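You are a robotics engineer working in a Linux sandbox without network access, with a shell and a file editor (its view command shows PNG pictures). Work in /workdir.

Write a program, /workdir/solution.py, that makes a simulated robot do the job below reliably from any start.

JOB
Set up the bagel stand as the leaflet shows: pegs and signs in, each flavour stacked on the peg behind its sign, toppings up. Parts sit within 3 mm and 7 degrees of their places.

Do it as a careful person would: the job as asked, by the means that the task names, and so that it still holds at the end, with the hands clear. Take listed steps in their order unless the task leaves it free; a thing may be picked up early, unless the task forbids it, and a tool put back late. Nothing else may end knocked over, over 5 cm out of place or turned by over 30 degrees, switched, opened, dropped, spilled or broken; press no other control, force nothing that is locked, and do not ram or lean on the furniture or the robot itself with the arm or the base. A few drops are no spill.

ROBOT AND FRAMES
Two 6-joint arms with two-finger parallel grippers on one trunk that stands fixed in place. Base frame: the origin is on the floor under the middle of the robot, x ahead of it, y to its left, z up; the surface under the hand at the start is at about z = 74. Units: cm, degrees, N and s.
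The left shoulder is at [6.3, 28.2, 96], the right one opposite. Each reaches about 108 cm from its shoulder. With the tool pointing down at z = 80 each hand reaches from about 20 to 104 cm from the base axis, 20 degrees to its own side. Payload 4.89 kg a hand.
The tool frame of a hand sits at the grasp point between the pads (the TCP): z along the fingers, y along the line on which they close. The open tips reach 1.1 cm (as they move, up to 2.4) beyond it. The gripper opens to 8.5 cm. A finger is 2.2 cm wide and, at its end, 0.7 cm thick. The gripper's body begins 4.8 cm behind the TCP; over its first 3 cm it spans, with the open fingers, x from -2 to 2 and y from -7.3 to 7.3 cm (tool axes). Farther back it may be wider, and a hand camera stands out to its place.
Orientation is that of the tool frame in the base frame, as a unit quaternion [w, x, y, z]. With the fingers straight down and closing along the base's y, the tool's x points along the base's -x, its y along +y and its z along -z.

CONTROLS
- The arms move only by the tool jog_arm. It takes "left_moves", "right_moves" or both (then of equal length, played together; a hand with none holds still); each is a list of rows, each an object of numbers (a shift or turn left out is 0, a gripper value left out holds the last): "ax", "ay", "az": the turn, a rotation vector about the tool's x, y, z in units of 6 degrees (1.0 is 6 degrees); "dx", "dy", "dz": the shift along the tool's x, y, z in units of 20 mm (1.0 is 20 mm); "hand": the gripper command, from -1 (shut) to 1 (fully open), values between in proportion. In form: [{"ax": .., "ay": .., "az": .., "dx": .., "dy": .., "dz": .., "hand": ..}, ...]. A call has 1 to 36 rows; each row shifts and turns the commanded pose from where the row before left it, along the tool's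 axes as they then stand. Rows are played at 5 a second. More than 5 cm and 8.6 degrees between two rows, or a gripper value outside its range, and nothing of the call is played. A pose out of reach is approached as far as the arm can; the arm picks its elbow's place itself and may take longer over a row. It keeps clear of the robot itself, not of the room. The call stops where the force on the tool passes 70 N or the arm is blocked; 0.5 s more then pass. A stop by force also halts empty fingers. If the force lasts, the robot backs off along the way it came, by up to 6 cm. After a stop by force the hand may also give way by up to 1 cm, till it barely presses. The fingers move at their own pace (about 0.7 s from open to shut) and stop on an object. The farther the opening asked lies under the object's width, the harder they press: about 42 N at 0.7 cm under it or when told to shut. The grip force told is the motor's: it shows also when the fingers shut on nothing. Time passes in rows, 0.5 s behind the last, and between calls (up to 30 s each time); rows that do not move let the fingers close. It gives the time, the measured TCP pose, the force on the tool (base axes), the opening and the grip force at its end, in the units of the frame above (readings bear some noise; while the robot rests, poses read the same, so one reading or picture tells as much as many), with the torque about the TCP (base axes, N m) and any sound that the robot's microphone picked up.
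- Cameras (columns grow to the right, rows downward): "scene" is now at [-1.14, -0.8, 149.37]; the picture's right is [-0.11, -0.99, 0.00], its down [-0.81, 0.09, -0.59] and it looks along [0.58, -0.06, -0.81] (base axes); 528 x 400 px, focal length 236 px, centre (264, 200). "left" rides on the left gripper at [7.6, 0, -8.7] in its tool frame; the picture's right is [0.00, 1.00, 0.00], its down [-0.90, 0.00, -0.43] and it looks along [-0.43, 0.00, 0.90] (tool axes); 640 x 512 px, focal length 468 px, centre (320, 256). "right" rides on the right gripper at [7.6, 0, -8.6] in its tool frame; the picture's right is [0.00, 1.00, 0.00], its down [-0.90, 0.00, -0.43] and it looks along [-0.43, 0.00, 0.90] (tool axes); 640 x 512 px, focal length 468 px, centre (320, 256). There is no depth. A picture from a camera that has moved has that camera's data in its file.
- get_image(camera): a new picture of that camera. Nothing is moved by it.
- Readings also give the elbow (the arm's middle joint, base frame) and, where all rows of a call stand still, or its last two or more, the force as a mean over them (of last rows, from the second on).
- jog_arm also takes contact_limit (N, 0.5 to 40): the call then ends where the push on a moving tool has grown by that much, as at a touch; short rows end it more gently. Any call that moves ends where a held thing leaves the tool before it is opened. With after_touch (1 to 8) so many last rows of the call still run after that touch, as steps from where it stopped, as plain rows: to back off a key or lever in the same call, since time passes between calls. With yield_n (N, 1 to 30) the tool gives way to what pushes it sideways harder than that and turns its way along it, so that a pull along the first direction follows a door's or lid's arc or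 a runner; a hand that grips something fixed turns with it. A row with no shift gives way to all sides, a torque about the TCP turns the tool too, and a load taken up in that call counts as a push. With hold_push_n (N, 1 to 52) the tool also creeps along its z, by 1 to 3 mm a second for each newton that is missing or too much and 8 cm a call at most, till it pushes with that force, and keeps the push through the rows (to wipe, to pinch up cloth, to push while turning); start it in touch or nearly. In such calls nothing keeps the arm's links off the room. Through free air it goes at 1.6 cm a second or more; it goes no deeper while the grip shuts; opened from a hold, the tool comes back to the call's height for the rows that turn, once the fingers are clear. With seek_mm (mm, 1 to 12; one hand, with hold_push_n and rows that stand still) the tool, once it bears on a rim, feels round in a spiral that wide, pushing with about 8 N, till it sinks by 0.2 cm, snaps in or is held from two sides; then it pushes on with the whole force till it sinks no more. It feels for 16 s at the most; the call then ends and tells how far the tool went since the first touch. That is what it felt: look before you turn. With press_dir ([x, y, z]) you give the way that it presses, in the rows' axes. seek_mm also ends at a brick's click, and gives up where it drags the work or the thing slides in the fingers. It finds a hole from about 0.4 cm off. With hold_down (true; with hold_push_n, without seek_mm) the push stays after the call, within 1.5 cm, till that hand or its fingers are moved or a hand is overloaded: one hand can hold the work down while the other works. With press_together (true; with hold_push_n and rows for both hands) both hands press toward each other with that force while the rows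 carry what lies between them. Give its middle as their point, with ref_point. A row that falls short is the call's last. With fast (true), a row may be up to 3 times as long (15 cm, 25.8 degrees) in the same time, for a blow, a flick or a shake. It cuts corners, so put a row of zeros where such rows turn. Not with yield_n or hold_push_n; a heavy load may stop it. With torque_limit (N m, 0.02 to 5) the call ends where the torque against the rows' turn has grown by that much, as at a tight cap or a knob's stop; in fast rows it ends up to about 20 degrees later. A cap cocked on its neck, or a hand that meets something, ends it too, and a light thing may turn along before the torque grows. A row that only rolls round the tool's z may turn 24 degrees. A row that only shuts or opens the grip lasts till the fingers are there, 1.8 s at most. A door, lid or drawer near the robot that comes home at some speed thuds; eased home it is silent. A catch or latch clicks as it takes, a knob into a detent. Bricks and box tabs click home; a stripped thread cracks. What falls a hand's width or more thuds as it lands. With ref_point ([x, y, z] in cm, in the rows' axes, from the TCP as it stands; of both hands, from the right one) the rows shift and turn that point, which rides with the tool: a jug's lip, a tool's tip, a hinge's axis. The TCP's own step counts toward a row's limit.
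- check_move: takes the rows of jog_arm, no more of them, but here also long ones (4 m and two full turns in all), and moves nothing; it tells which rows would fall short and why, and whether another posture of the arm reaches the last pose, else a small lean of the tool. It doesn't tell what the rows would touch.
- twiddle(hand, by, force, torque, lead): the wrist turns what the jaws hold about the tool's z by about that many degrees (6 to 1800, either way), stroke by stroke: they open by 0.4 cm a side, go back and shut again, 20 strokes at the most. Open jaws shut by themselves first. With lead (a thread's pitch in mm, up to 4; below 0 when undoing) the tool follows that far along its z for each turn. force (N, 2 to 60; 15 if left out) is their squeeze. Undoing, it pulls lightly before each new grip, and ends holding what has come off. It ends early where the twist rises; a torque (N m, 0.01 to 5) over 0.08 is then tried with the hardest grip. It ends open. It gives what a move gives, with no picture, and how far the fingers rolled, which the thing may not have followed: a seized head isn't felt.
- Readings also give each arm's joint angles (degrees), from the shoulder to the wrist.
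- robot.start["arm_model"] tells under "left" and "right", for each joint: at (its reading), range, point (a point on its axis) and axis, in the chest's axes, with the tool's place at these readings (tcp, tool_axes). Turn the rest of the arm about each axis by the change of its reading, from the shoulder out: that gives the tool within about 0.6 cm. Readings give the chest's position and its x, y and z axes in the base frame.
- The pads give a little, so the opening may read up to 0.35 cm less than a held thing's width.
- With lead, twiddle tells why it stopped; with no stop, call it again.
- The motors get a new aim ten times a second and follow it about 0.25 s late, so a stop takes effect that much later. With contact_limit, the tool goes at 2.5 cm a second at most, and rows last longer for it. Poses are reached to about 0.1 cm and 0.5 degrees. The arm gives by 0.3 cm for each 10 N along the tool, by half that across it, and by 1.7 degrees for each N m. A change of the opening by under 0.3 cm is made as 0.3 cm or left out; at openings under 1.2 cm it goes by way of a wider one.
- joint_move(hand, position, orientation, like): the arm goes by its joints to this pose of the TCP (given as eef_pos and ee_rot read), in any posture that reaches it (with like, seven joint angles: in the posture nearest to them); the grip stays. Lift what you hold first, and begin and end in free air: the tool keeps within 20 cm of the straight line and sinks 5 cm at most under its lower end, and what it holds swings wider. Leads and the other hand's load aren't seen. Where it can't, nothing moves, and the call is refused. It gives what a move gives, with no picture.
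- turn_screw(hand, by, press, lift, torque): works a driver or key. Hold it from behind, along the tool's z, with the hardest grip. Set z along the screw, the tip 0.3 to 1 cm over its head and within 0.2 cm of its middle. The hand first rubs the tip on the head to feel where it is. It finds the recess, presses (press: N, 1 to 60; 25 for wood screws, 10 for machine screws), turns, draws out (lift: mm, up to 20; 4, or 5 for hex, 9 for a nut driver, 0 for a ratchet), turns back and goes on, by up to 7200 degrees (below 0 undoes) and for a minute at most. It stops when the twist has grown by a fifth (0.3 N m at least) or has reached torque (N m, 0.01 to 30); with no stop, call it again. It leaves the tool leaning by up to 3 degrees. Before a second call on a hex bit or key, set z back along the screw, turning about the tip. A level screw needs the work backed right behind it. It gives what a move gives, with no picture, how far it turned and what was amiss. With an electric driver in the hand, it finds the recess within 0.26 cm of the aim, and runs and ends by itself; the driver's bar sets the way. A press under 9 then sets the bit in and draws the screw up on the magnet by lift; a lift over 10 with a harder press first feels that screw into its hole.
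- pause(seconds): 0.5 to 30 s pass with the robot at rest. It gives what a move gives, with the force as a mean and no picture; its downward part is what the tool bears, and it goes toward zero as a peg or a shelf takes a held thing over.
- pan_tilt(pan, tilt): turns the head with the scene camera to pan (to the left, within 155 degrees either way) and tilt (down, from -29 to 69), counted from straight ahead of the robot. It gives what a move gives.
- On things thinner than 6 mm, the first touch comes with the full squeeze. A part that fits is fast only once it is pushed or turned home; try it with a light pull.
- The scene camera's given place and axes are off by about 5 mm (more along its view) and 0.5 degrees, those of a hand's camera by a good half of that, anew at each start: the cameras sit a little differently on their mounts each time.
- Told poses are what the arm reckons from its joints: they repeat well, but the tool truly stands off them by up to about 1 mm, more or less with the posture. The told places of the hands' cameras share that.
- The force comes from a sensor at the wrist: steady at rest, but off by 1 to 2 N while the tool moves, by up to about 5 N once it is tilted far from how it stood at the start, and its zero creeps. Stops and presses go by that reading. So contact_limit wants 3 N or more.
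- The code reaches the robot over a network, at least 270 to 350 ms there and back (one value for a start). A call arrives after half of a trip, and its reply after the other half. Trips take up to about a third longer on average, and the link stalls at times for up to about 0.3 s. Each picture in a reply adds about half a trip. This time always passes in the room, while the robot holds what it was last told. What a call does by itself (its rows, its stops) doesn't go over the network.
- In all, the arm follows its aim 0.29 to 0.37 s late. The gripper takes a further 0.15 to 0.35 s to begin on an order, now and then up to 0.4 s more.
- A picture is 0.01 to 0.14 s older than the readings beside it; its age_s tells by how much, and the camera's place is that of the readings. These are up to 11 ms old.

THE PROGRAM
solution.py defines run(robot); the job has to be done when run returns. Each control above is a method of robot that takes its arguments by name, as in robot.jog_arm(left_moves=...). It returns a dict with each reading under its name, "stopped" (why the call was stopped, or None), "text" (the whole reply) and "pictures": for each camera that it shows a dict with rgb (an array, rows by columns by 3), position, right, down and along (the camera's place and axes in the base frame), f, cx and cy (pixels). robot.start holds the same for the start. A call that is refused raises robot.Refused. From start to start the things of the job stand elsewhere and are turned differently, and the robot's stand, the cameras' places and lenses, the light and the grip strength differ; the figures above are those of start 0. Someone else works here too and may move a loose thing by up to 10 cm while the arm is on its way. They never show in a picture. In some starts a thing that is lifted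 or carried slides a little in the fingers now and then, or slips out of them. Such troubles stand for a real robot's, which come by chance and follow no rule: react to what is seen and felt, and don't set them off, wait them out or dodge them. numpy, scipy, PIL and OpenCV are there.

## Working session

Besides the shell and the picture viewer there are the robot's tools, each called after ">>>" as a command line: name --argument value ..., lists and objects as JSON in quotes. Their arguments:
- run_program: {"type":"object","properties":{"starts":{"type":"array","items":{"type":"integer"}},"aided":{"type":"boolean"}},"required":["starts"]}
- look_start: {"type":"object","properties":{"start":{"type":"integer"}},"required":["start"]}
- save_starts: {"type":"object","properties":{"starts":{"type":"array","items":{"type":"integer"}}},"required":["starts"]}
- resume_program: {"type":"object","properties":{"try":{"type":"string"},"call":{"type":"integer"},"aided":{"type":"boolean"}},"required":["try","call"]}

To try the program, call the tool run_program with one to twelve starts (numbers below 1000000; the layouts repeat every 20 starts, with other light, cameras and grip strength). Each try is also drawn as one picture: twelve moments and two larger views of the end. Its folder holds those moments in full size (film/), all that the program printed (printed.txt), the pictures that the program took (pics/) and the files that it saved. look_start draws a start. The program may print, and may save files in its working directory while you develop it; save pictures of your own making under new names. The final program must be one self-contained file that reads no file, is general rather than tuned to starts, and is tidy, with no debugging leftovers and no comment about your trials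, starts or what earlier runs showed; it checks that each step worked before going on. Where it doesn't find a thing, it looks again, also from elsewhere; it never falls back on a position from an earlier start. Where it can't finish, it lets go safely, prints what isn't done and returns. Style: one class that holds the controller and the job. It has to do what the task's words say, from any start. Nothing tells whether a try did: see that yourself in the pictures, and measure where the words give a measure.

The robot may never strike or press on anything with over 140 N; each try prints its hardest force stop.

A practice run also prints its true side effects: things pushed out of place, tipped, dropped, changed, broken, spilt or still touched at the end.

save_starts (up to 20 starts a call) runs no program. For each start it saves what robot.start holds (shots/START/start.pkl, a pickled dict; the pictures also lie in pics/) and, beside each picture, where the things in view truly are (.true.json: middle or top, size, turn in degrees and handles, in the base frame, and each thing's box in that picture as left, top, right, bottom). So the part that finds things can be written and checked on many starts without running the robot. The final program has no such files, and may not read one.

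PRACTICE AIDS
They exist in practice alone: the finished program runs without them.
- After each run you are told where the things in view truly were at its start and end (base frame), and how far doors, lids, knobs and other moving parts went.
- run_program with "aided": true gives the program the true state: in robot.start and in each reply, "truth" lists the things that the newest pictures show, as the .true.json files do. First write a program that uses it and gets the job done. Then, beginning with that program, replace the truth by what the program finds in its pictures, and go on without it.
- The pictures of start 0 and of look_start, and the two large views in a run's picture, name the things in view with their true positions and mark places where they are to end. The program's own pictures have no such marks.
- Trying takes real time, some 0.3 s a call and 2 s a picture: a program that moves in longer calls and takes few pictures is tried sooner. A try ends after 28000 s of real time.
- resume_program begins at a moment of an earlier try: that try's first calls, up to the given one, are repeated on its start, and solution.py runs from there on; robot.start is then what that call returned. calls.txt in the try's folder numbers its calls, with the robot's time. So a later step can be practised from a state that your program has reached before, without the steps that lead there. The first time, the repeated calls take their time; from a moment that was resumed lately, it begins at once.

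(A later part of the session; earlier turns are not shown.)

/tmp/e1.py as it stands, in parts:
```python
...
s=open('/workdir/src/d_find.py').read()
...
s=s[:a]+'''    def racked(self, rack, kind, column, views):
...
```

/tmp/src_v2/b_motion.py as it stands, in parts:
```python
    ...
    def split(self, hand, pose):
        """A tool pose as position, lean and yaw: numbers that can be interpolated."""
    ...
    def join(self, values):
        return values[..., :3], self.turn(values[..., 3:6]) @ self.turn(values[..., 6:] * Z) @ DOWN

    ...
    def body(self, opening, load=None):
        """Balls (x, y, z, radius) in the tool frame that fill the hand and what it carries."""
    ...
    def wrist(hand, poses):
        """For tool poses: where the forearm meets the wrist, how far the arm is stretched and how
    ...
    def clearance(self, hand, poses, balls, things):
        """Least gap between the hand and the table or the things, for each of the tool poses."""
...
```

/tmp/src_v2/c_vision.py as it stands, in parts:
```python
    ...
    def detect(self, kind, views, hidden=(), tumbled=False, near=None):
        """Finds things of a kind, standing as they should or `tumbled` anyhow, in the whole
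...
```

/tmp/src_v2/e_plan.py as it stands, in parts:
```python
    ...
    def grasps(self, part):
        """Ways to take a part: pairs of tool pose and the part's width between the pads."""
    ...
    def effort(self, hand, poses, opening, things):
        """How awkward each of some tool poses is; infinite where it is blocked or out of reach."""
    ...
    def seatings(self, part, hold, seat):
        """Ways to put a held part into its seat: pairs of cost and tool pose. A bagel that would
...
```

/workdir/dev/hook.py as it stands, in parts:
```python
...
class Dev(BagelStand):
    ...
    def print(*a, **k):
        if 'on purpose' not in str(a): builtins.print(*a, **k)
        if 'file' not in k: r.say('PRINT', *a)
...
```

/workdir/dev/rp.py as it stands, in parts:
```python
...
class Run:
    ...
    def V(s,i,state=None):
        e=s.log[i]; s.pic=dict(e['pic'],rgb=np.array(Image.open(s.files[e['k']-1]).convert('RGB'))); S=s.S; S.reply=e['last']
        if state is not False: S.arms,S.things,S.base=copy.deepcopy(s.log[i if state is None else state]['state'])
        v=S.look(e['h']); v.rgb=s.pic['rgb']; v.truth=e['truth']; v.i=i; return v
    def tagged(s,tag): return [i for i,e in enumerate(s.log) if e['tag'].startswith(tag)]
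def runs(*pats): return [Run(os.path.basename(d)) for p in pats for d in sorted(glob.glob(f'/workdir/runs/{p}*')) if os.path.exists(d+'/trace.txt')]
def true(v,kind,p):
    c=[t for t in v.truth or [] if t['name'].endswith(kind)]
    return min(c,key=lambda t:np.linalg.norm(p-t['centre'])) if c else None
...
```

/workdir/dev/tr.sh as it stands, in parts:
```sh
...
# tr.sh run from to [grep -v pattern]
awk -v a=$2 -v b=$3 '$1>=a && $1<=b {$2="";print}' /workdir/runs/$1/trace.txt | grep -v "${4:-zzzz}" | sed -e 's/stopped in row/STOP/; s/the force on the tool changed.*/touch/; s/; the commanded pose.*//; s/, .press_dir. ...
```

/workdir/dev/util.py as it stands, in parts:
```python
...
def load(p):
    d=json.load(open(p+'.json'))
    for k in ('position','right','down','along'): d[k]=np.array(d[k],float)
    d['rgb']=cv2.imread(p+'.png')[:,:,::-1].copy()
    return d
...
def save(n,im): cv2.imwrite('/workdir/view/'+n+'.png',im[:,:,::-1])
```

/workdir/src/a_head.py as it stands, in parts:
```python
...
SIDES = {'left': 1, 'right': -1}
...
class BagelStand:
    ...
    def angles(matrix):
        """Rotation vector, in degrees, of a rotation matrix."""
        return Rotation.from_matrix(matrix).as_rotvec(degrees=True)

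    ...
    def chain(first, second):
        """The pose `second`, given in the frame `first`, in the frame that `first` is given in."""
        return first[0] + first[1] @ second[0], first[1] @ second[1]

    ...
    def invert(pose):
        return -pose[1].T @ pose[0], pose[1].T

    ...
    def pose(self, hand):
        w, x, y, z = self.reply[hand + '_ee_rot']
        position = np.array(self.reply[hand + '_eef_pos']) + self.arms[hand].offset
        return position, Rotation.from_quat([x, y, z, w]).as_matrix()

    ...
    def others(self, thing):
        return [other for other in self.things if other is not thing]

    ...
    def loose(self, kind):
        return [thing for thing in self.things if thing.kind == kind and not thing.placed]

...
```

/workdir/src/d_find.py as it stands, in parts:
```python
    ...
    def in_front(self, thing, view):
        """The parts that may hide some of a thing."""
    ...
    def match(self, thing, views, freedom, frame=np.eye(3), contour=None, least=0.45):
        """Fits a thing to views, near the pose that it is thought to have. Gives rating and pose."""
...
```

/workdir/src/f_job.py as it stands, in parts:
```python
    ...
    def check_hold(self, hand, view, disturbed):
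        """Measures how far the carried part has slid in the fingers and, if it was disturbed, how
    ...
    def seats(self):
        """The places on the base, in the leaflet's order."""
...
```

View /workdir/view/s.png

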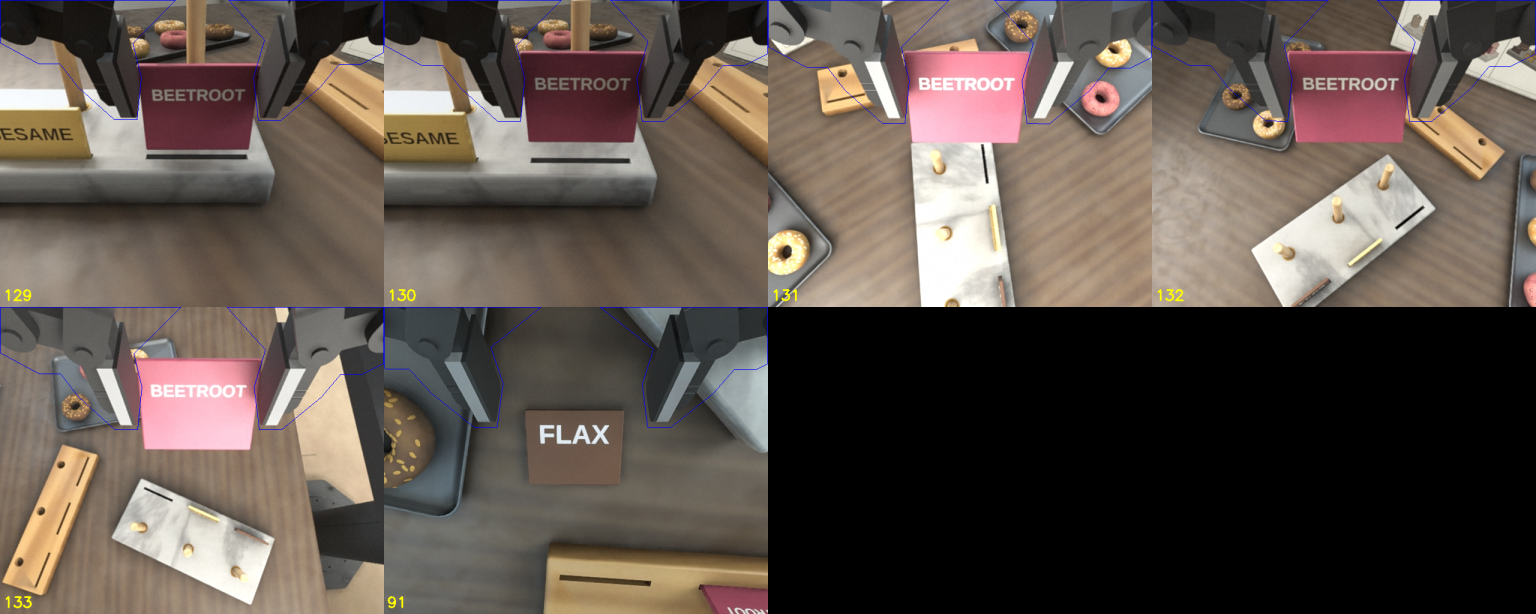

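View /workdir/runs/028_start9/film.png

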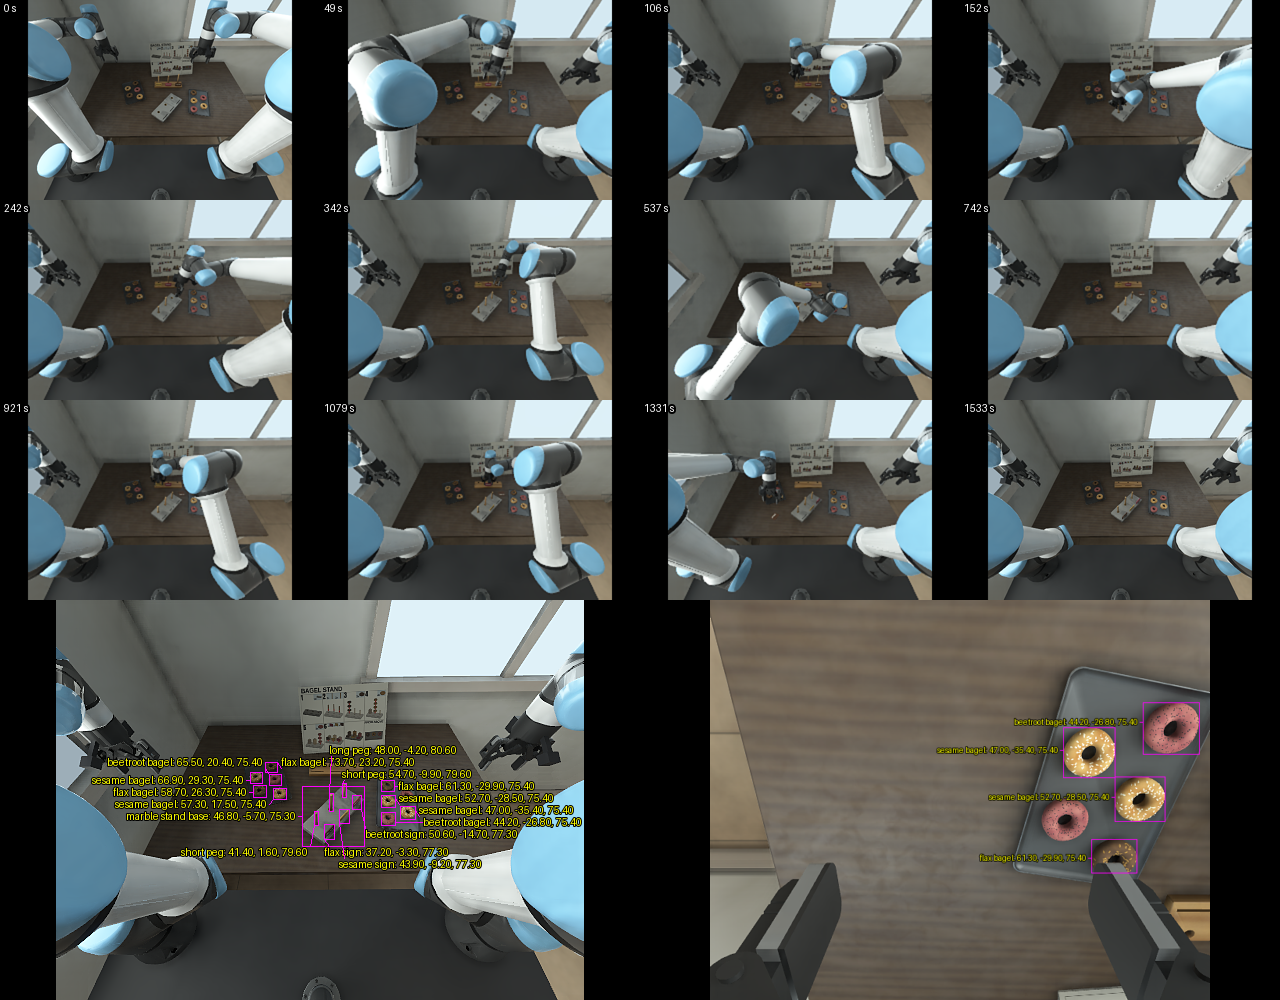

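```bash
cd /workdir/dev; cat > u20.py <<'P'
from rp import *
R=Run('028_start6'); i=[k for k,e in enumerate(R.log) if e['n']>=583][0]; R.V(i); S=R.S
part=S.loose('sesame sign')[0]; seat=[s for s in S.seats() if s.kind=='sesame sign'][0]; others=S.others(part)
print(part.pose[0],part.pose[1][:,2],[(t.kind,t.pose[0].round(1)) for t in others if t.form!='bagel'])
seen=set()
for pick,w in S.grasps(part):
    hold=S.chain(S.invert(pick),part.pose)
    for (e,goal) in S.seatings(part,hold,seat):
        lean=np.degrees(np.arccos(-goal[1][2,2]))
        if lean>64: continue
        for h in SIDES:
            P=(goal[0][None],goal[1][None]); b=S.body(w+1.1)
            j,st,ro=S.wrist(h,P)
            print(h,w,'pick %.1f'%S.effort(h,[pick],w+1.1,others)[0],'goal %.1f'%S.effort(h,[goal],w+1.1,others)[0],S.split(h,goal)[3:],'x_z %.2f'%goal[1][2,0],'clear',{t.kind:round(float(c),2) for t in others if (c:=S.clearance(h,P,b,[t])[0])<.3},'st %.0f roll %.0f'%(st[0],ro[0]))
P
python3 u20.py | cut -c1-200; grep -n "^ *\(297\|296\|210\) " ../runs/028_start9/calls.txt | cut -c1-300; python3 - <<'P'
from rp import *
R=Run('028_start9'); v=R.V(91); S=R.S; e=R.log[91]['last']; print({k:e[k] for k in e if k.startswith('left')})
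p=S.pose('left'); print(S.wrist('left',(p[0][None],p[1][None])))
print([(t.kind,t.pose[0].round(1)) for t in S.things if t.placed])
import pickle; s=pickle.load(open('/workdir/shots/0/start.pkl','rb')); 
for j in s['arm_model']['left']['joints'] if 'joints' in s['arm_model']['left'] else s['arm_model']['left'].items(): print(j)
P
```

```text
[45.53 18.49 74.2 ] [-0.86  0.51 -0.  ] [('base', array([51.6, -0.3, 75.3])), ('rack', array([66.9, -1.2, 74.9])), ('tray', array([ 54.8, -24.6,  74.6])), ('tray', array([62.6, 29.4, 74.6])), ('leafle
left 5.6 pick inf goal inf [  -3.05   29.84    0.   -174.17] x_z -0.50 clear {} st 66 roll 155
right 5.6 pick 3.0 goal inf [ -3.05  29.84   0.   185.83] x_z -0.50 clear {} st 68 roll 164
left 5.6 pick inf goal inf [  3.05 -29.84   0.     5.83] x_z -0.50 clear {'long peg': -1.32} st 46 roll 38
right 5.6 pick 3.0 goal inf [  3.05 -29.84   0.     5.83] x_z -0.50 clear {'long peg': -1.32} st 44 roll 25
left 5.6 pick 5.7 goal inf [  -4.57   44.77    0.   -174.17] x_z -0.71 clear {'leaflet': -4.12} st 71 roll 161
right 5.6 pick 2.4 goal inf [ -4.57  44.77   0.   185.83] x_z -0.71 clear {'leaflet': -4.12} st 74 roll 168
left 5.6 pick 5.7 goal inf [  4.57 -44.77   0.     5.83] x_z -0.71 clear {'long peg': -2.25} st 44 roll 36
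right 5.6 pick 2.4 goal inf [  4.57 -44.77   0.     5.83] x_z -0.71 clear {'long peg': -2.25} st 42 roll 23
left 5.6 pick 4.8 goal inf [  -6.1    59.69    0.   -174.17] x_z -0.87 clear {'rack': -1.32, 'leaflet': -7.85} st 76 roll 167
right 5.6 pick 2.0 goal inf [ -6.1   59.69   0.   185.83] x_z -0.87 clear {'rack': -1.32, 'leaflet': -7.85} st 79 roll 172
left 5.6 pick 4.8 goal inf [  6.1  -59.69   0.     5.83] x_z -0.87 clear {'long peg': -1.09} st 45 roll 30
right 5.6 pick 2.0 goal inf [  6.1  -59.69   0.     5.83] x_z -0.87 clear {'long peg': -1.09} st 43 roll 19
left 5.6 pick 4.8 goal inf [-6.1  59.69  0.    5.83] x_z 0.87 clear {'leaflet': -7.85} st 76 roll 13
right 5.6 pick 3.4 goal inf [-6.1  59.69  0.    5.83] x_z 0.87 clear {'leaflet': -7.85} st 79 roll 8
left 5.6 pick 4.8 goal inf [   6.1   -59.69    0.   -174.17] x_z 0.87 clear {'long peg': -1.09} st 45 roll 150
right 5.6 pick 3.4 goal inf [  6.1  -59.69   0.   185.83] x_z 0.87 clear {'long peg': -1.09} st 43 roll 161
left 5.6 pick 6.4 goal inf [-4.57 44.77  0.    5.83] x_z 0.71 clear {'leaflet': -4.12} st 71 roll 19
right 5.6 pick 4.5 goal inf [-4.57 44.77  0.    5.83] x_z 0.71 clear {'leaflet': -4.12} st 74 roll 12
left 5.6 pick 6.4 goal inf [   4.57  -44.77    0.   -174.17] x_z 0.71 clear {'long peg': -2.25} st 44 roll 144
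right 5.6 pick 4.5 goal inf [  4.57 -44.77   0.   185.83] x_z 0.71 clear {'long peg': -2.25} st 42 roll 157
left 5.6 pick inf goal inf [-3.05 29.84  0.    5.83] x_z 0.50 clear {} st 66 roll 25
right 5.6 pick inf goal inf [-3.05 29.84  0.    5.83] x_z 0.50 clear {} st 68 roll 16
left 5.6 pick inf goal inf [   3.05  -29.84    0.   -174.17] x_z 0.50 clear {'long peg': -1.32} st 46 roll 142
right 5.6 pick inf goal inf [  3.05 -29.84   0.   185.83] x_z 0.50 clear {'long peg': -1.32} st 44 roll 155
210:210 415.5 s jog_arm
296:296 603.3 s get_image
297:297 605.1 s jog_arm
{'left_eef_pos': [57.28, -19.68, 78.54], 'left_ee_rot': [-0.013, 0.923, 0.036, 0.384], 'left_ft_force': [-1.6, -1.5, 3.4], 'left_torque': [0.14, 0.11, 0.18], 'left_grip_width': 6.73, 'left_finger_force': 0.0, 'left_joint angles': [50.7, 56.3, 0.0, 81.5, 167.8, 125.5, -134.6], 'left_elbow': [27.78, 14.2, 119.6], "left joints allow a turn about the tool's z of": [40.0, -310.0]}
(array([[ 34.59, -14.31,  90.7 ]]), array([61.94]), array([134.51]))
[('short peg', array([41.1,  1.2, 79.6])), ('long peg', array([47.9, -4.4, 80.6])), ('short peg', array([ 54.7, -10. ,  79.6]))]
('at', [-1.42, 3.76, 0.0, 95.35, 99.13, 89.96, -1.35])
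('range', [[-170.0, 170.0], [-95.0, 112.0], [0.0, 0.0], [2.0, 164.0], [-66.0, 273.0], [-170.0, 170.0], [-175.0, 175.0]])
('point', [[6.0, 42.0, 0.0], [6.34, 28.2, 0.0], [6.34, 28.2, 0.0], [8.81, 41.37, 42.41], [47.5, 42.33, 36.2], [47.81, 29.63, 36.2], [57.81, 29.87, 26.2]])
('axis', [[0.0, 0.0, -1.0], [-0.0247, 0.9997, 0.0], [0.0, 0.0, 0.0], [-0.0247, 0.9997, 0.0], [0.0247, -0.9997, 0.0], [0.9997, 0.0247, 0.0003], [-0.0003, 0.0006, 1.0]])
('slides', [False, False, False, False, False, False, False])
('tcp', [57.82, 29.86, 12.0])
('tool_axes', [[-1.0, -0.0011, -0.0003], [-0.0011, 1.0, -0.0006], [0.0003, -0.0006, -1.0]])
```

```bash
cd /workdir; for s in 3 9 11; do echo == $s; grep "sign check_hold\|seek_mm\|'contact_limit': 10\|plan .*seat" runs/028_start$s/trace.txt | grep -B1 -A3 "sign check_hold" | sed 's/  */ /g; s/stopped in row/STOP/; s/(left hand.*//; s/(right hand.*//; s/, .press_dir.*//' | cut -c1-150 | grep -v "^--" | uniq | awk '/plan/{p=$0;next} {if(p)print p; p=""; print}'; done
```

```text
== 3
 249 513.4 plan right 12.20 seat [ 64.38 -16.26 76.21 -20.62 -41.99 0. 146.19] [ 40.44 -3.32 78.9 52.87 -28.38 0. 61.77]
 263 544.2 match flax sign check_hold 1.00 moved [0. 0.02 0.02] [0. 0. 0.] err [-0.15 -0.16 0.04] tilt 5
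 264 547.0 jog r 9 [40.32 -3.44 80.49] w 5.62 18.7 F [1.4 0.1 1.5] {'contact_limit': 10} STOP 7 
 265 550.9 jog r 3 [40.37 -3.54 78.89] w 5.62 18.6 F [-0.7 1.2 2.9] {'hold_push_n': 8, 'seek_mm': 4
 305 624.0 plan left 10.26 seat [ 70.14 1.72 76.22 -6.51 -29.28 0. -12.54] [ 47.97 -7.89 78.77 52.85 -28.4 0. -118.26]
 315 646.4 match sesame sign check_hold 0.87 moved [-0.01 -0.02 -0.33] [-0.1 0. 0. ] err [ 0.06 0.25 -0.16] tilt 0
 317 650.8 jog l 9 [47.94 -8.1 78.83] w 5.62 18.1 F [-1.3 -3.3 1.1] {'contact_limit': 10} 
 357 736.8 plan left 7.01 seat [ 58.78 -6.72 78.52 -51.62 30.59 0. 59.35] [ 55.85 -11.77 79.77 26.43 -14.19 0. 61.77]
 367 759.1 match beetroot sign check_hold 1.00 moved [ 0.03 -0.01 -0.29] [-0. -0. 0.] err [ 0.08 0.22 -0.11] tilt 0
 369 763.1 jog l 9 [ 55.81 -12.15 81.34] w 5.62 18.6 F [-0.6 -2.4 0.6] {'contact_limit': 10} STOP 7 
 370 780.6 jog l 3 [ 56.1 -12.48 80.86] w 5.62 18.5 F [-2.2 0.1 8.5] {'hold_push_n': 8, 'seek_mm': 4
 704 1502.2 plan right 11.17 seat [ 43.56 -18.42 75.92 51.89 30.12 -0. -59.87] [ 55.83 -11.83 79.77 26.42 -14.21 0. 61.72]
 714 1526.4 match beetroot sign check_hold 0.96 moved [0.01 0.02 0.15] [ 0. -0. -0.] err [-0.06 -0.02 0.15] tilt 0
 716 1530.8 jog r 9 [ 55.81 -11.85 79.83] w 5.62 18.7 F [-0.7 1.6 3.7] {'contact_limit': 10} 
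== 9
 491 1017.5 plan left 10.12 seat [ 58.19 3.72 76.22 -15.15 -25.9 0. -30.32] [ 42.56 -10.9 78.77 46.31 -38.15 0. -129.48]
 501 1040.3 match sesame sign check_hold 1.00 moved [-0.01 0.01 -0.15] [-0. 0. 0.] err [ 0.03 -0.03 0.01] tilt 0
 504 1046.1 jog l 9 [ 42.66 -10.77 78.87] w 5.59 18.5 F [-3.7 0.5 7.3] {'contact_limit': 10} 
 543 1128.3 plan left 7.21 seat [ 42.08 -18.35 76.22 18.74 -23.42 0. 38.66] [ 49.31 -16.32 78.77 45.66 -38.92 0. -130.44]
 553 1151.6 match beetroot sign check_hold 1.00 moved [ 0. 0.02 -0.1 ] [ 0. -0. 0.] err [ 0.06 -0.05 0.01] tilt 0
 555 1156.1 jog l 9 [ 49.3 -16.4 78.73] w 5.59 18.7 F [-4. -0.6 5.4] {'contact_limit': 10} 
 698 1482.4 plan left 9.90 seat [ 39.97 24.76 75.92 -51.97 29.99 0. 60.01] [ 36.11 -4.73 79.77 22.86 -19.43 0. 49.65]
 708 1506.0 match flax sign check_hold 1.00 moved [ 0.02 0.01 -0.14] [ 0. -0. -0.] err [ 0.01 -0.04 0.03] tilt 1
 710 1510.5 jog l 9 [36.15 -4.66 79.83] w 5.59 18.4 F [-2.6 1.5 4.9] {'contact_limit': 10} 
== 11
 249 538.4 plan right 2.28 seat [ 54.93 -0.71 78.33 0. 0. -0. -66.44] [49.49 -5.52 79.33 -0. -0. 0. 90.19]
 259 563.9 match flax sign check_hold 0.97 moved [ 0.01 0.01 -0.45] [ 0. -0. 0.] err [ 0.02 0.09 -0.48] tilt 0
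 261 568.5 jog r 9 [49.48 -5.62 79.85] w 5.6 22.8 F [0.7 2.4 1.7] {'contact_limit': 10} 
 292 625.0 plan left 3.05 seat [61.97 -2.56 78.93 0. 0. -0. -4.39] [ 40.73 -5.55 79.33 -0. -0. 0. -89.84]
 302 645.7 match sesame sign check_hold 1.00 moved [ 0.01 -0. -0.09] [-0. -0. -0.] err [ 0. -0.11 -0.13] tilt 0
 303 649.1 jog l 9 [40.71 -5.53 79.29] w 5.6 22.8 F [ 0.5 -0.3 -0.2] {'contact_limit': 10} 
 341 726.2 plan right 5.17 seat [ 33.21 -4.02 78.28 -20.9 -0.41 0. 90.67] [ 31.84 -5.29 79.25 -30. -0.23 0. 90.44]
 351 744.3 match beetroot sign check_hold 0.33 moved [-0. 0.02 -0.09] [ 0.1 0. -0. ] err [ 0.05 0.02 -0.09] tilt 1
 352 747.8 jog r 9 [31.85 -5.1 79.56] w 5.6 22.6 F [ 0.9 -0.2 3.5] {'contact_limit': 10} 
```

```bash
cd /workdir/dev; python3 - <<'P'
from PIL import Image
im=Image.open('/workdir/shots/6/pics/000_scene.png'); print(im.size)
im.crop((180,40,400,240)).resize((1100,1000),Image.LANCZOS).save('/workdir/view/s.png')
P
cat /workdir/shots/6/pics/000_scene.json | head -c 600
```

```text
(528, 400)
{"position": [-0.78, 0.25, 149.8], "right": [0.0319, -0.9995, 0.0], "down": [-0.7774, -0.0248, -0.6285], "along": [0.6282, 0.0201, -0.7778], "f": 258.3, "cx": 264.0, "cy": 200.0, "age_s": 0.047}
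```

View /workdir/view/s.png

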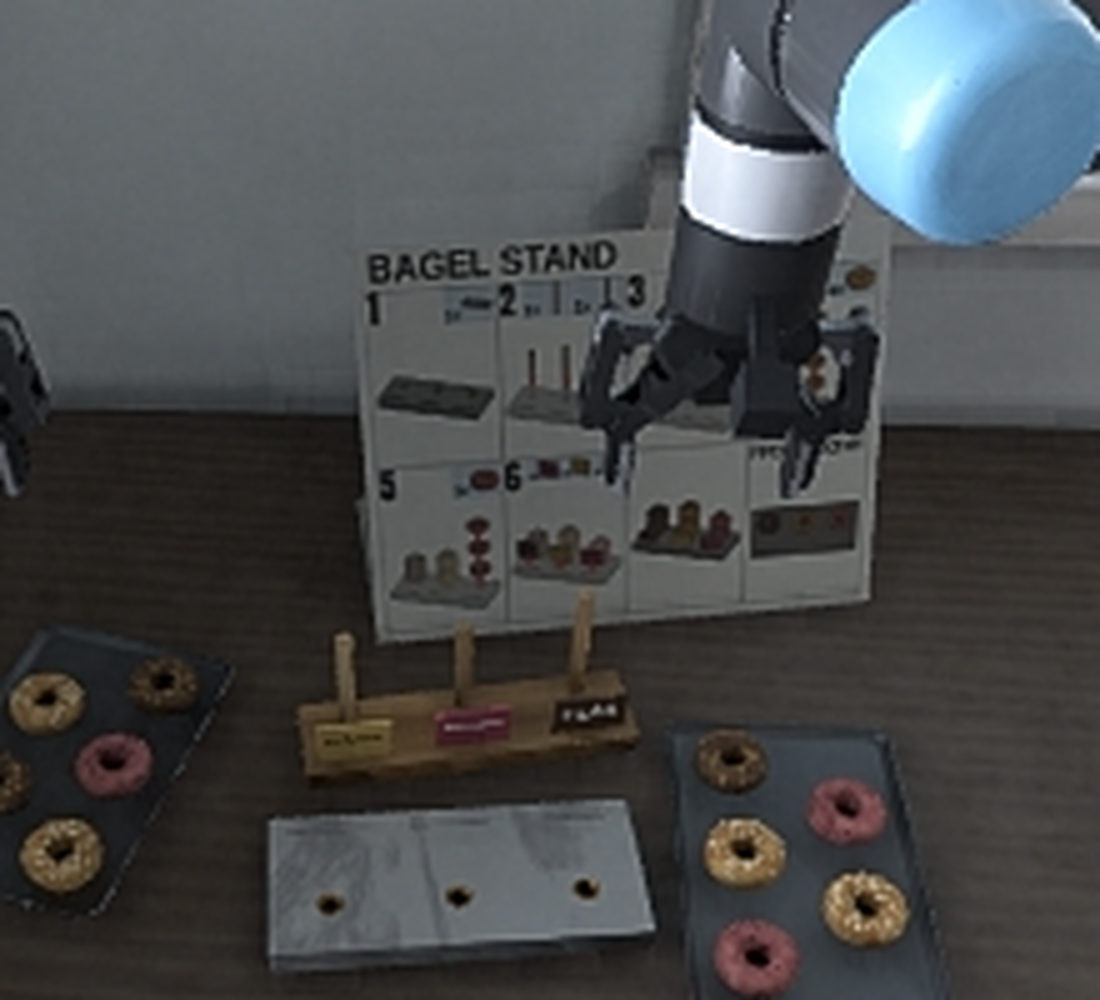

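```bash
cd /workdir/dev; python3 - <<'P'
import json,numpy as np
c=json.load(open('/workdir/shots/6/pics/000_scene.json')); e=np.array(c['position'])
def ray(u,v):
    u=180+u/5; v=40+v/5
    return np.array(c['along'])+np.array(c['right'])*(u-c['cx'])/c['f']+np.array(c['down'])*(v-c['cy'])/c['f']
def on(u,v,z=74): r=ray(u,v); return e+r*(z-e[2])/r[2]
a,b=on(378,643),on(872,598); d=(b-a)/np.linalg.norm(b-a); print(a,b,np.linalg.norm(b-a))
n=np.cross([0,0,1],d)
for u,v in((355,250),(356,256)):
    r=ray(u,v); p=e+r*((a-e)@d)/(r@d); print(p,(p-a)@n,p[2]-74)
print('rear foot',(on(356,500)-a)@n,(on(356,500)-a)@d)
P
D=0 python3 rp.py 0.8 028_start6:0,1,2
```

```text
[77.21052909  6.2607318  74.        ] [ 84.10680939 -36.09693091  74.        ] 42.91538503410191
[ 84.6592037    7.47345566 104.28644012] 7.546751124194085 30.28644012359723
[ 83.99407112   7.36516496 104.21153288] 6.872860760317427 30.21153288168378
rear foot 19.094526255024338 0.034693564562188174
```

View /workdir/view/s.png

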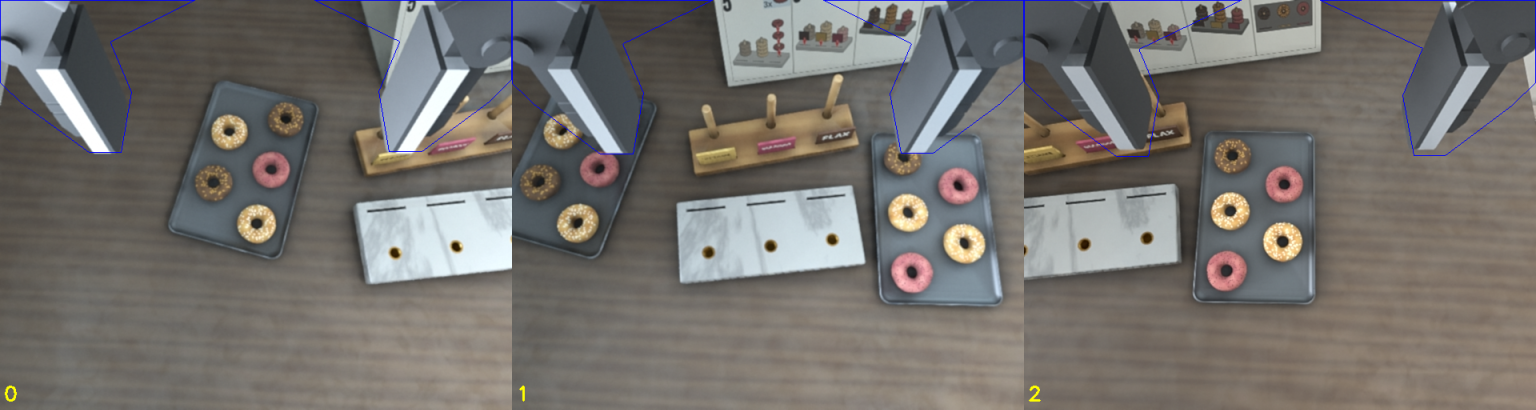

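```bash
cd /workdir/dev; cat > u21.py <<'P'
# check_hold, plain and disturbed
from rp import *
form=sys.argv[1]
for R in runs(*sys.argv[2:]):
    for i in R.tagged('insert'):
        e=R.log[i]; h=e['h']; ld=e['state'][0][h].load
        if ld is None or ld.form!=form: continue
        o=[]
        for d in (False,True):
            v=R.V(i); S=R.S; part=S.arms[h].load; p0=part.pose
            S.holding=lambda h:True; S.check_hold(h,v,d); t=true(v,part.kind,part.pose[0])
            if not t: break
            tool=S.pose(h); sw=tool[1][:,1]; n=np.cross(sw,Z); er=part.pose[0]-t['centre']
            o.append('n %5.2f z %5.2f tilt %.1f'%(er@n,er[2],np.degrees(np.arccos(min(1,abs(part.pose[1][2,2]))))))
        if o: print(R.name[:3],R.name[9:],i,part.kind[:4],'lean %2.0f'%np.degrees(np.arccos(-tool[1][2,2])),'xz %4.1f'%tool[1][2,0],' | '.join(o),'true',t['tilt'])
P
python3 u21.py sign 027 028 | awk '{print}' | cut -c1-130
```

```text
027 11 76 flax lean 60 xz  0.9 n  0.09 z  0.09 tilt 0.2 | n -0.04 z -0.08 tilt 1.1 true 0
027 11 121 sesa lean 60 xz  0.9 n  0.08 z  0.09 tilt 0.3 | n -0.06 z -0.12 tilt 0.9 true 0
027 11 138 beet lean  0 xz -0.0 n  0.11 z -0.09 tilt 0.4 | n  0.11 z -0.09 tilt 0.9 true 0
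027 2 92 flax lean 45 xz -0.7 n -0.14 z  0.02 tilt 0.1 | n  0.01 z -0.04 tilt 0.9 true 0
027 2 106 sesa lean  0 xz  0.0 n -0.11 z  0.05 tilt 0.0 | n -0.14 z  0.10 tilt 0.3 true 0
027 2 132 beet lean 45 xz -0.7 n -0.19 z  0.05 tilt 0.4 | n -0.04 z  0.02 tilt 1.3 true 0
027 3 65 flax lean  0 xz  0.0 n -0.09 z -0.06 tilt 0.3 | n -0.01 z -0.12 tilt 1.5 true 0
027 3 79 sesa lean  0 xz -0.0 n  0.07 z -0.03 tilt 0.4 | n  0.15 z -0.12 tilt 0.8 true 0
027 3 95 beet lean 60 xz -0.9 n -0.15 z -0.01 tilt 0.3 | n  0.15 z  0.02 tilt 0.7 true 0
027 3 107 beet lean 30 xz -0.5 n -0.12 z  0.18 tilt 0.1 | n  0.08 z  0.09 tilt 1.3 true 0
027 3 110 beet lean 30 xz -0.5 n -0.12 z  0.11 tilt 0.4 | n  0.09 z  0.00 tilt 1.5 true 1
027 6 118 sesa lean 15 xz  0.3 n -0.10 z  0.37 tilt 0.1 | n -0.06 z  0.23 tilt 1.2 true 1
027 6 130 beet lean  1 xz  0.0 n  0.12 z -0.11 tilt 0.3 | n  0.08 z -0.04 tilt 0.3 true 1
028 11 89 flax lean  0 xz  0.0 n  0.09 z -0.48 tilt 0.3 | n  0.04 z -0.30 tilt 3.5 true 0
028 11 102 sesa lean  0 xz  0.0 n  0.11 z -0.13 tilt 0.1 | n  0.09 z -0.10 tilt 0.3 true 0
028 11 118 beet lean 30 xz  0.5 n  0.00 z  0.01 tilt 0.2 | n  0.19 z  0.05 tilt 5.2 true 1
028 3 93 flax lean 60 xz -0.9 n -0.16 z  0.01 tilt 0.3 | n  0.15 z  0.05 tilt 1.2 true 4
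028 3 95 flax lean 59 xz -0.9 n -0.21 z  0.04 tilt 0.4 | n  0.14 z  0.07 tilt 1.7 true 5
028 3 113 sesa lean 60 xz  0.9 n -0.25 z -0.16 tilt 0.1 | n -0.23 z -0.15 tilt 0.6 true 0
028 3 129 beet lean 30 xz -0.5 n  0.23 z -0.11 tilt 0.3 | n  0.24 z -0.11 tilt 0.4 true 0
028 3 130 beet lean 29 xz -0.5 n  0.22 z -0.09 tilt 0.5 | n  0.26 z -0.09 tilt 1.4 true 2
028 3 142 beet lean 30 xz -0.5 n -0.02 z  0.12 tilt 0.2 | n  0.16 z  0.02 tilt 1.2 true 0
028 3 154 beet lean 30 xz -0.5 n -0.04 z  0.11 tilt 0.2 | n  0.15 z  0.02 tilt 0.7 true 0
028 3 173 beet lean 30 xz -0.5 n -0.05 z  0.11 tilt 0.3 | n  0.02 z  0.08 tilt 1.9 true 0
028 3 185 beet lean 60 xz -0.9 n -0.05 z -0.01 tilt 0.4 | n  0.22 z  0.01 tilt 0.4 true 0
028 3 197 beet lean 60 xz -0.9 n -0.09 z  0.02 tilt 0.4 | n  0.19 z  0.03 tilt 0.9 true 1
028 3 209 beet lean 30 xz -0.5 n -0.12 z  0.12 tilt 0.1 | n  0.09 z  0.03 tilt 1.3 true 0
028 3 223 beet lean 30 xz -0.5 n -0.00 z  0.08 tilt 0.2 | n  0.15 z  0.01 tilt 0.3 true 0
028 3 235 beet lean 60 xz -0.9 n -0.10 z  0.01 tilt 0.2 | n  0.17 z  0.02 tilt 0.5 true 0
028 3 247 beet lean 30 xz -0.5 n -0.08 z  0.18 tilt 0.1 | n  0.07 z  0.11 tilt 1.7 true 0
028 3 259 beet lean 30 xz -0.5 n -0.05 z  0.15 tilt 0.4 | n  0.14 z  0.06 tilt 0.9 true 0
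028 6 91 flax lean  0 xz -0.0 n  0.21 z -0.22 tilt 0.4 | n  0.22 z -0.06 tilt 2.1 true 0
028 6 175 beet lean  1 xz -0.0 n -0.04 z  0.04 tilt 0.3 | n  0.04 z -0.01 tilt 1.6 true 0
028 9 178 sesa lean 60 xz  0.9 n -0.00 z  0.01 tilt 0.3 | n -0.01 z -0.02 tilt 0.4 true 0
028 9 194 beet lean 60 xz  0.9 n  0.00 z  0.01 tilt 0.3 | n -0.01 z -0.01 tilt 0.5 true 0
028 9 202 flax lean 45 xz -0.7 n  0.08 z  0.06 tilt 0.2 | n  0.12 z  0.05 tilt 0.4 true 1
028 9 214 flax lean 30 xz -0.5 n  0.04 z  0.03 tilt 0.3 | n  0.14 z -0.02 tilt 0.6 true 0
028 9 226 flax lean 30 xz -0.5 n  0.04 z  0.04 tilt 0.2 | n  0.12 z -0.01 tilt 0.3 true 0
028 9 238 flax lean 45 xz -0.7 n  0.02 z  0.07 tilt 0.2 | n  0.09 z  0.05 tilt 0.8 true 0
028 9 250 flax lean 30 xz -0.5 n -0.02 z  0.03 tilt 0.1 | n  0.07 z -0.04 tilt 0.6 true 1
```

```bash
cd /workdir/dev; cat > u22.py <<'P'
from rp import *
for R in runs('028_start3','028_start9','024_start14','024_start17','027_start11'):
    I=R.tagged('view<refind')[:6]+R.tagged('view<front_views<review')
    for i in I:
        v=R.V(i); S=R.S; t=true(v,'base',S.base.pose[0])
        if not t: continue
        r,p=S.match(S.base,[v],(.3,.3,0,0,0,1)); d=S.detect('base',[v],S.in_front(S.base,v))
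        r2,p2=S.match(S.base,[v],(0.2, 0.2, 0, 0, 0, 0.7),contour=S.marks,least=.1)
        print(R.name,i,R.log[i]['tag'][5:11],'match %.2f'%r,(p[0]-t['centre'])[:2],'%.1f'%S.angles(p[1]@S.base.pose[1].T)[2],'marks %.2f'%r2,(p2[0]-t['centre'])[:2],'detect',*['%.2f %s'%(a,(b[0]-t['centre'])[:2]) for a,b in d[:2]])
P
python3 u22.py
```

```text
028_start3 94 refind match 0.99 [-0.02  0.06] -0.1 marks 1.00 [-0.05  0.08] detect 1.00 [-0.02  0.06] 0.67 [9.73 2.97]
028_start3 131 refind match 0.53 [-0.    0.09] 0.3 marks 0.87 [0.01 0.01] detect 0.53 [ 3.08 -1.54] 0.53 [-0.11  0.15]
028_start3 132 refind match 0.84 [0.01 0.11] -0.0 marks 0.99 [-0.04  0.08] detect 0.83 [0.01 0.12] 0.73 [9.8  2.97]
028_start3 133 refind match 0.83 [0.05 0.04] 0.1 marks 0.91 [-0.05  0.08] detect 0.82 [0.08 0.05] 0.62 [ 3.12 -9.67]
028_start3 143 refind match 1.00 [-0.02  0.07] -0.0 marks 1.00 [-0.03  0.04] detect 1.00 [-0.02  0.07] 0.69 [-9.77 -2.83]
028_start3 144 refind match 1.00 [-0.05 -0.06] 0.1 marks 1.00 [-0.05 -0.01] detect 1.00 [-0.05 -0.06] 0.73 [-3.    9.67]
028_start3 218 front_ match 0.74 [-0.05  0.15] 0.1 marks 1.00 [-0.01  0.05] detect 0.77 [0.31 0.84] 0.71 [52.56  4.8 ]
028_start3 219 front_ match 0.65 [0.1 0.1] 0.1 marks 1.00 [-0.02  0.02] detect 0.70 [0.4 0.7] 0.64 [ 2.94 -9.86]
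028_start3 267 front_ match 0.68 [0.11 0.09] 0.1 marks 0.41 [0.39 0.01] detect 0.64 [0.46 0.74] 0.61 [ 2.97 -9.87]
028_start3 268 front_ match 0.81 [0.01 0.19] -0.2 marks 0.30 [ 0.33 -0.23] detect 0.74 [0.34 0.82] 0.69 [52.73  4.19]
028_start9 203 refind match 0.68 [0.06 0.03] -0.1 marks 0.79 [-0.05  0.03] detect 0.72 [ 1.12 -0.87] 0.68 [-2.03  1.82]
028_start9 204 refind match 0.97 [-0.01  0.1 ] -0.1 marks 1.00 [ 0.03 -0.02] detect 0.97 [-0.01  0.11] 0.81 [50.58 11.63]
028_start9 205 refind match 1.00 [0.01 0.07] -0.1 marks 1.00 [ 0.02 -0.  ] detect 1.00 [0.01 0.07] 0.67 [-0.87 10.2 ]
028_start9 215 refind match 0.72 [0.06 0.04] -0.0 marks 0.95 [-0.05  0.04] detect 0.72 [ 0.85 -0.63] 0.67 [ 4.02 -3.35]
028_start9 216 refind match 0.93 [-0.02  0.09] -0.1 marks 1.00 [ 0.02 -0.04] detect 0.93 [-0.02  0.1 ] 0.81 [50.56 11.71]
028_start9 217 refind match 1.00 [0.02 0.09] -0.0 marks 1.00 [0.03 0.01] detect 1.00 [0.02 0.1 ] 0.68 [-0.89 10.24]
028_start9 197 front_ match 0.79 [0.11 0.1 ] 0.0 marks 1.00 [ 0.07 -0.05] detect 0.89 [0.58 0.63] 0.85 [44.86  2.13]
028_start9 198 front_ match 0.62 [0.17 0.06] 0.2 marks 1.00 [ 0.08 -0.07] detect 0.63 [0.17 0.07] 0.58 [  0.94 -10.2 ]
028_start9 253 front_ match 0.64 [0.12 0.12] 0.0 marks 0.23 [-0.32  0.14] detect 0.66 [0.13 0.12] 0.60 [  0.83 -10.15]
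028_start9 254 front_ match 0.75 [0.03 0.14] -0.1 marks 0.23 [0.09 0.46] detect 0.84 [44.73  2.03] 0.78 [50.98 11.76]
024_start14 111 front_ match 0.93 [-0.14 -0.04] 0.0 marks 0.00 [-0.01  0.01] detect 0.92 [-0.55 -0.53] 0.78 [ 11.83 -29.12]
024_start14 112 front_ match 0.95 [-0.08 -0.13] -0.1 marks 0.00 [-0.01  0.01] detect 1.00 [-0.34 -0.35] 0.80 [  3.5  -31.23]
024_start17 133 front_ match 1.00 [ 0.09 -0.18] -0.0 marks 0.00 [-0.05 -0.06] detect 1.00 [ 0.1  -0.18] 0.77 [46.18  2.67]
024_start17 134 front_ match 1.00 [ 0.09 -0.18] -0.2 marks 0.00 [-0.05 -0.06] detect 1.00 [ 0.1  -0.18] 0.62 [10.22 -1.53]
027_start11 141 front_ match 0.92 [-0.01 -0.09] -0.1 marks 1.00 [0.02 0.02] detect 0.91 [-0.   -0.11] 0.61 [-10.14  -0.13]
027_start11 142 front_ match 0.99 [ 0.05 -0.12] -0.2 marks 1.00 [ 0.01 -0.01] detect 0.99 [ 0.05 -0.15] 0.66 [10.2  -0.06]
027_start11 143 front_ match 0.93 [ 0.01 -0.11] -0.1 marks 1.00 [0.03 0.01] detect 0.92 [ 0.01 -0.12] 0.65 [-10.26  -0.09]
027_start11 144 front_ match 1.00 [ 0.06 -0.13] -0.2 marks 1.00 [ 0.02 -0.01] detect 1.00 [ 0.06 -0.15] 0.66 [10.2  -0.08]
```

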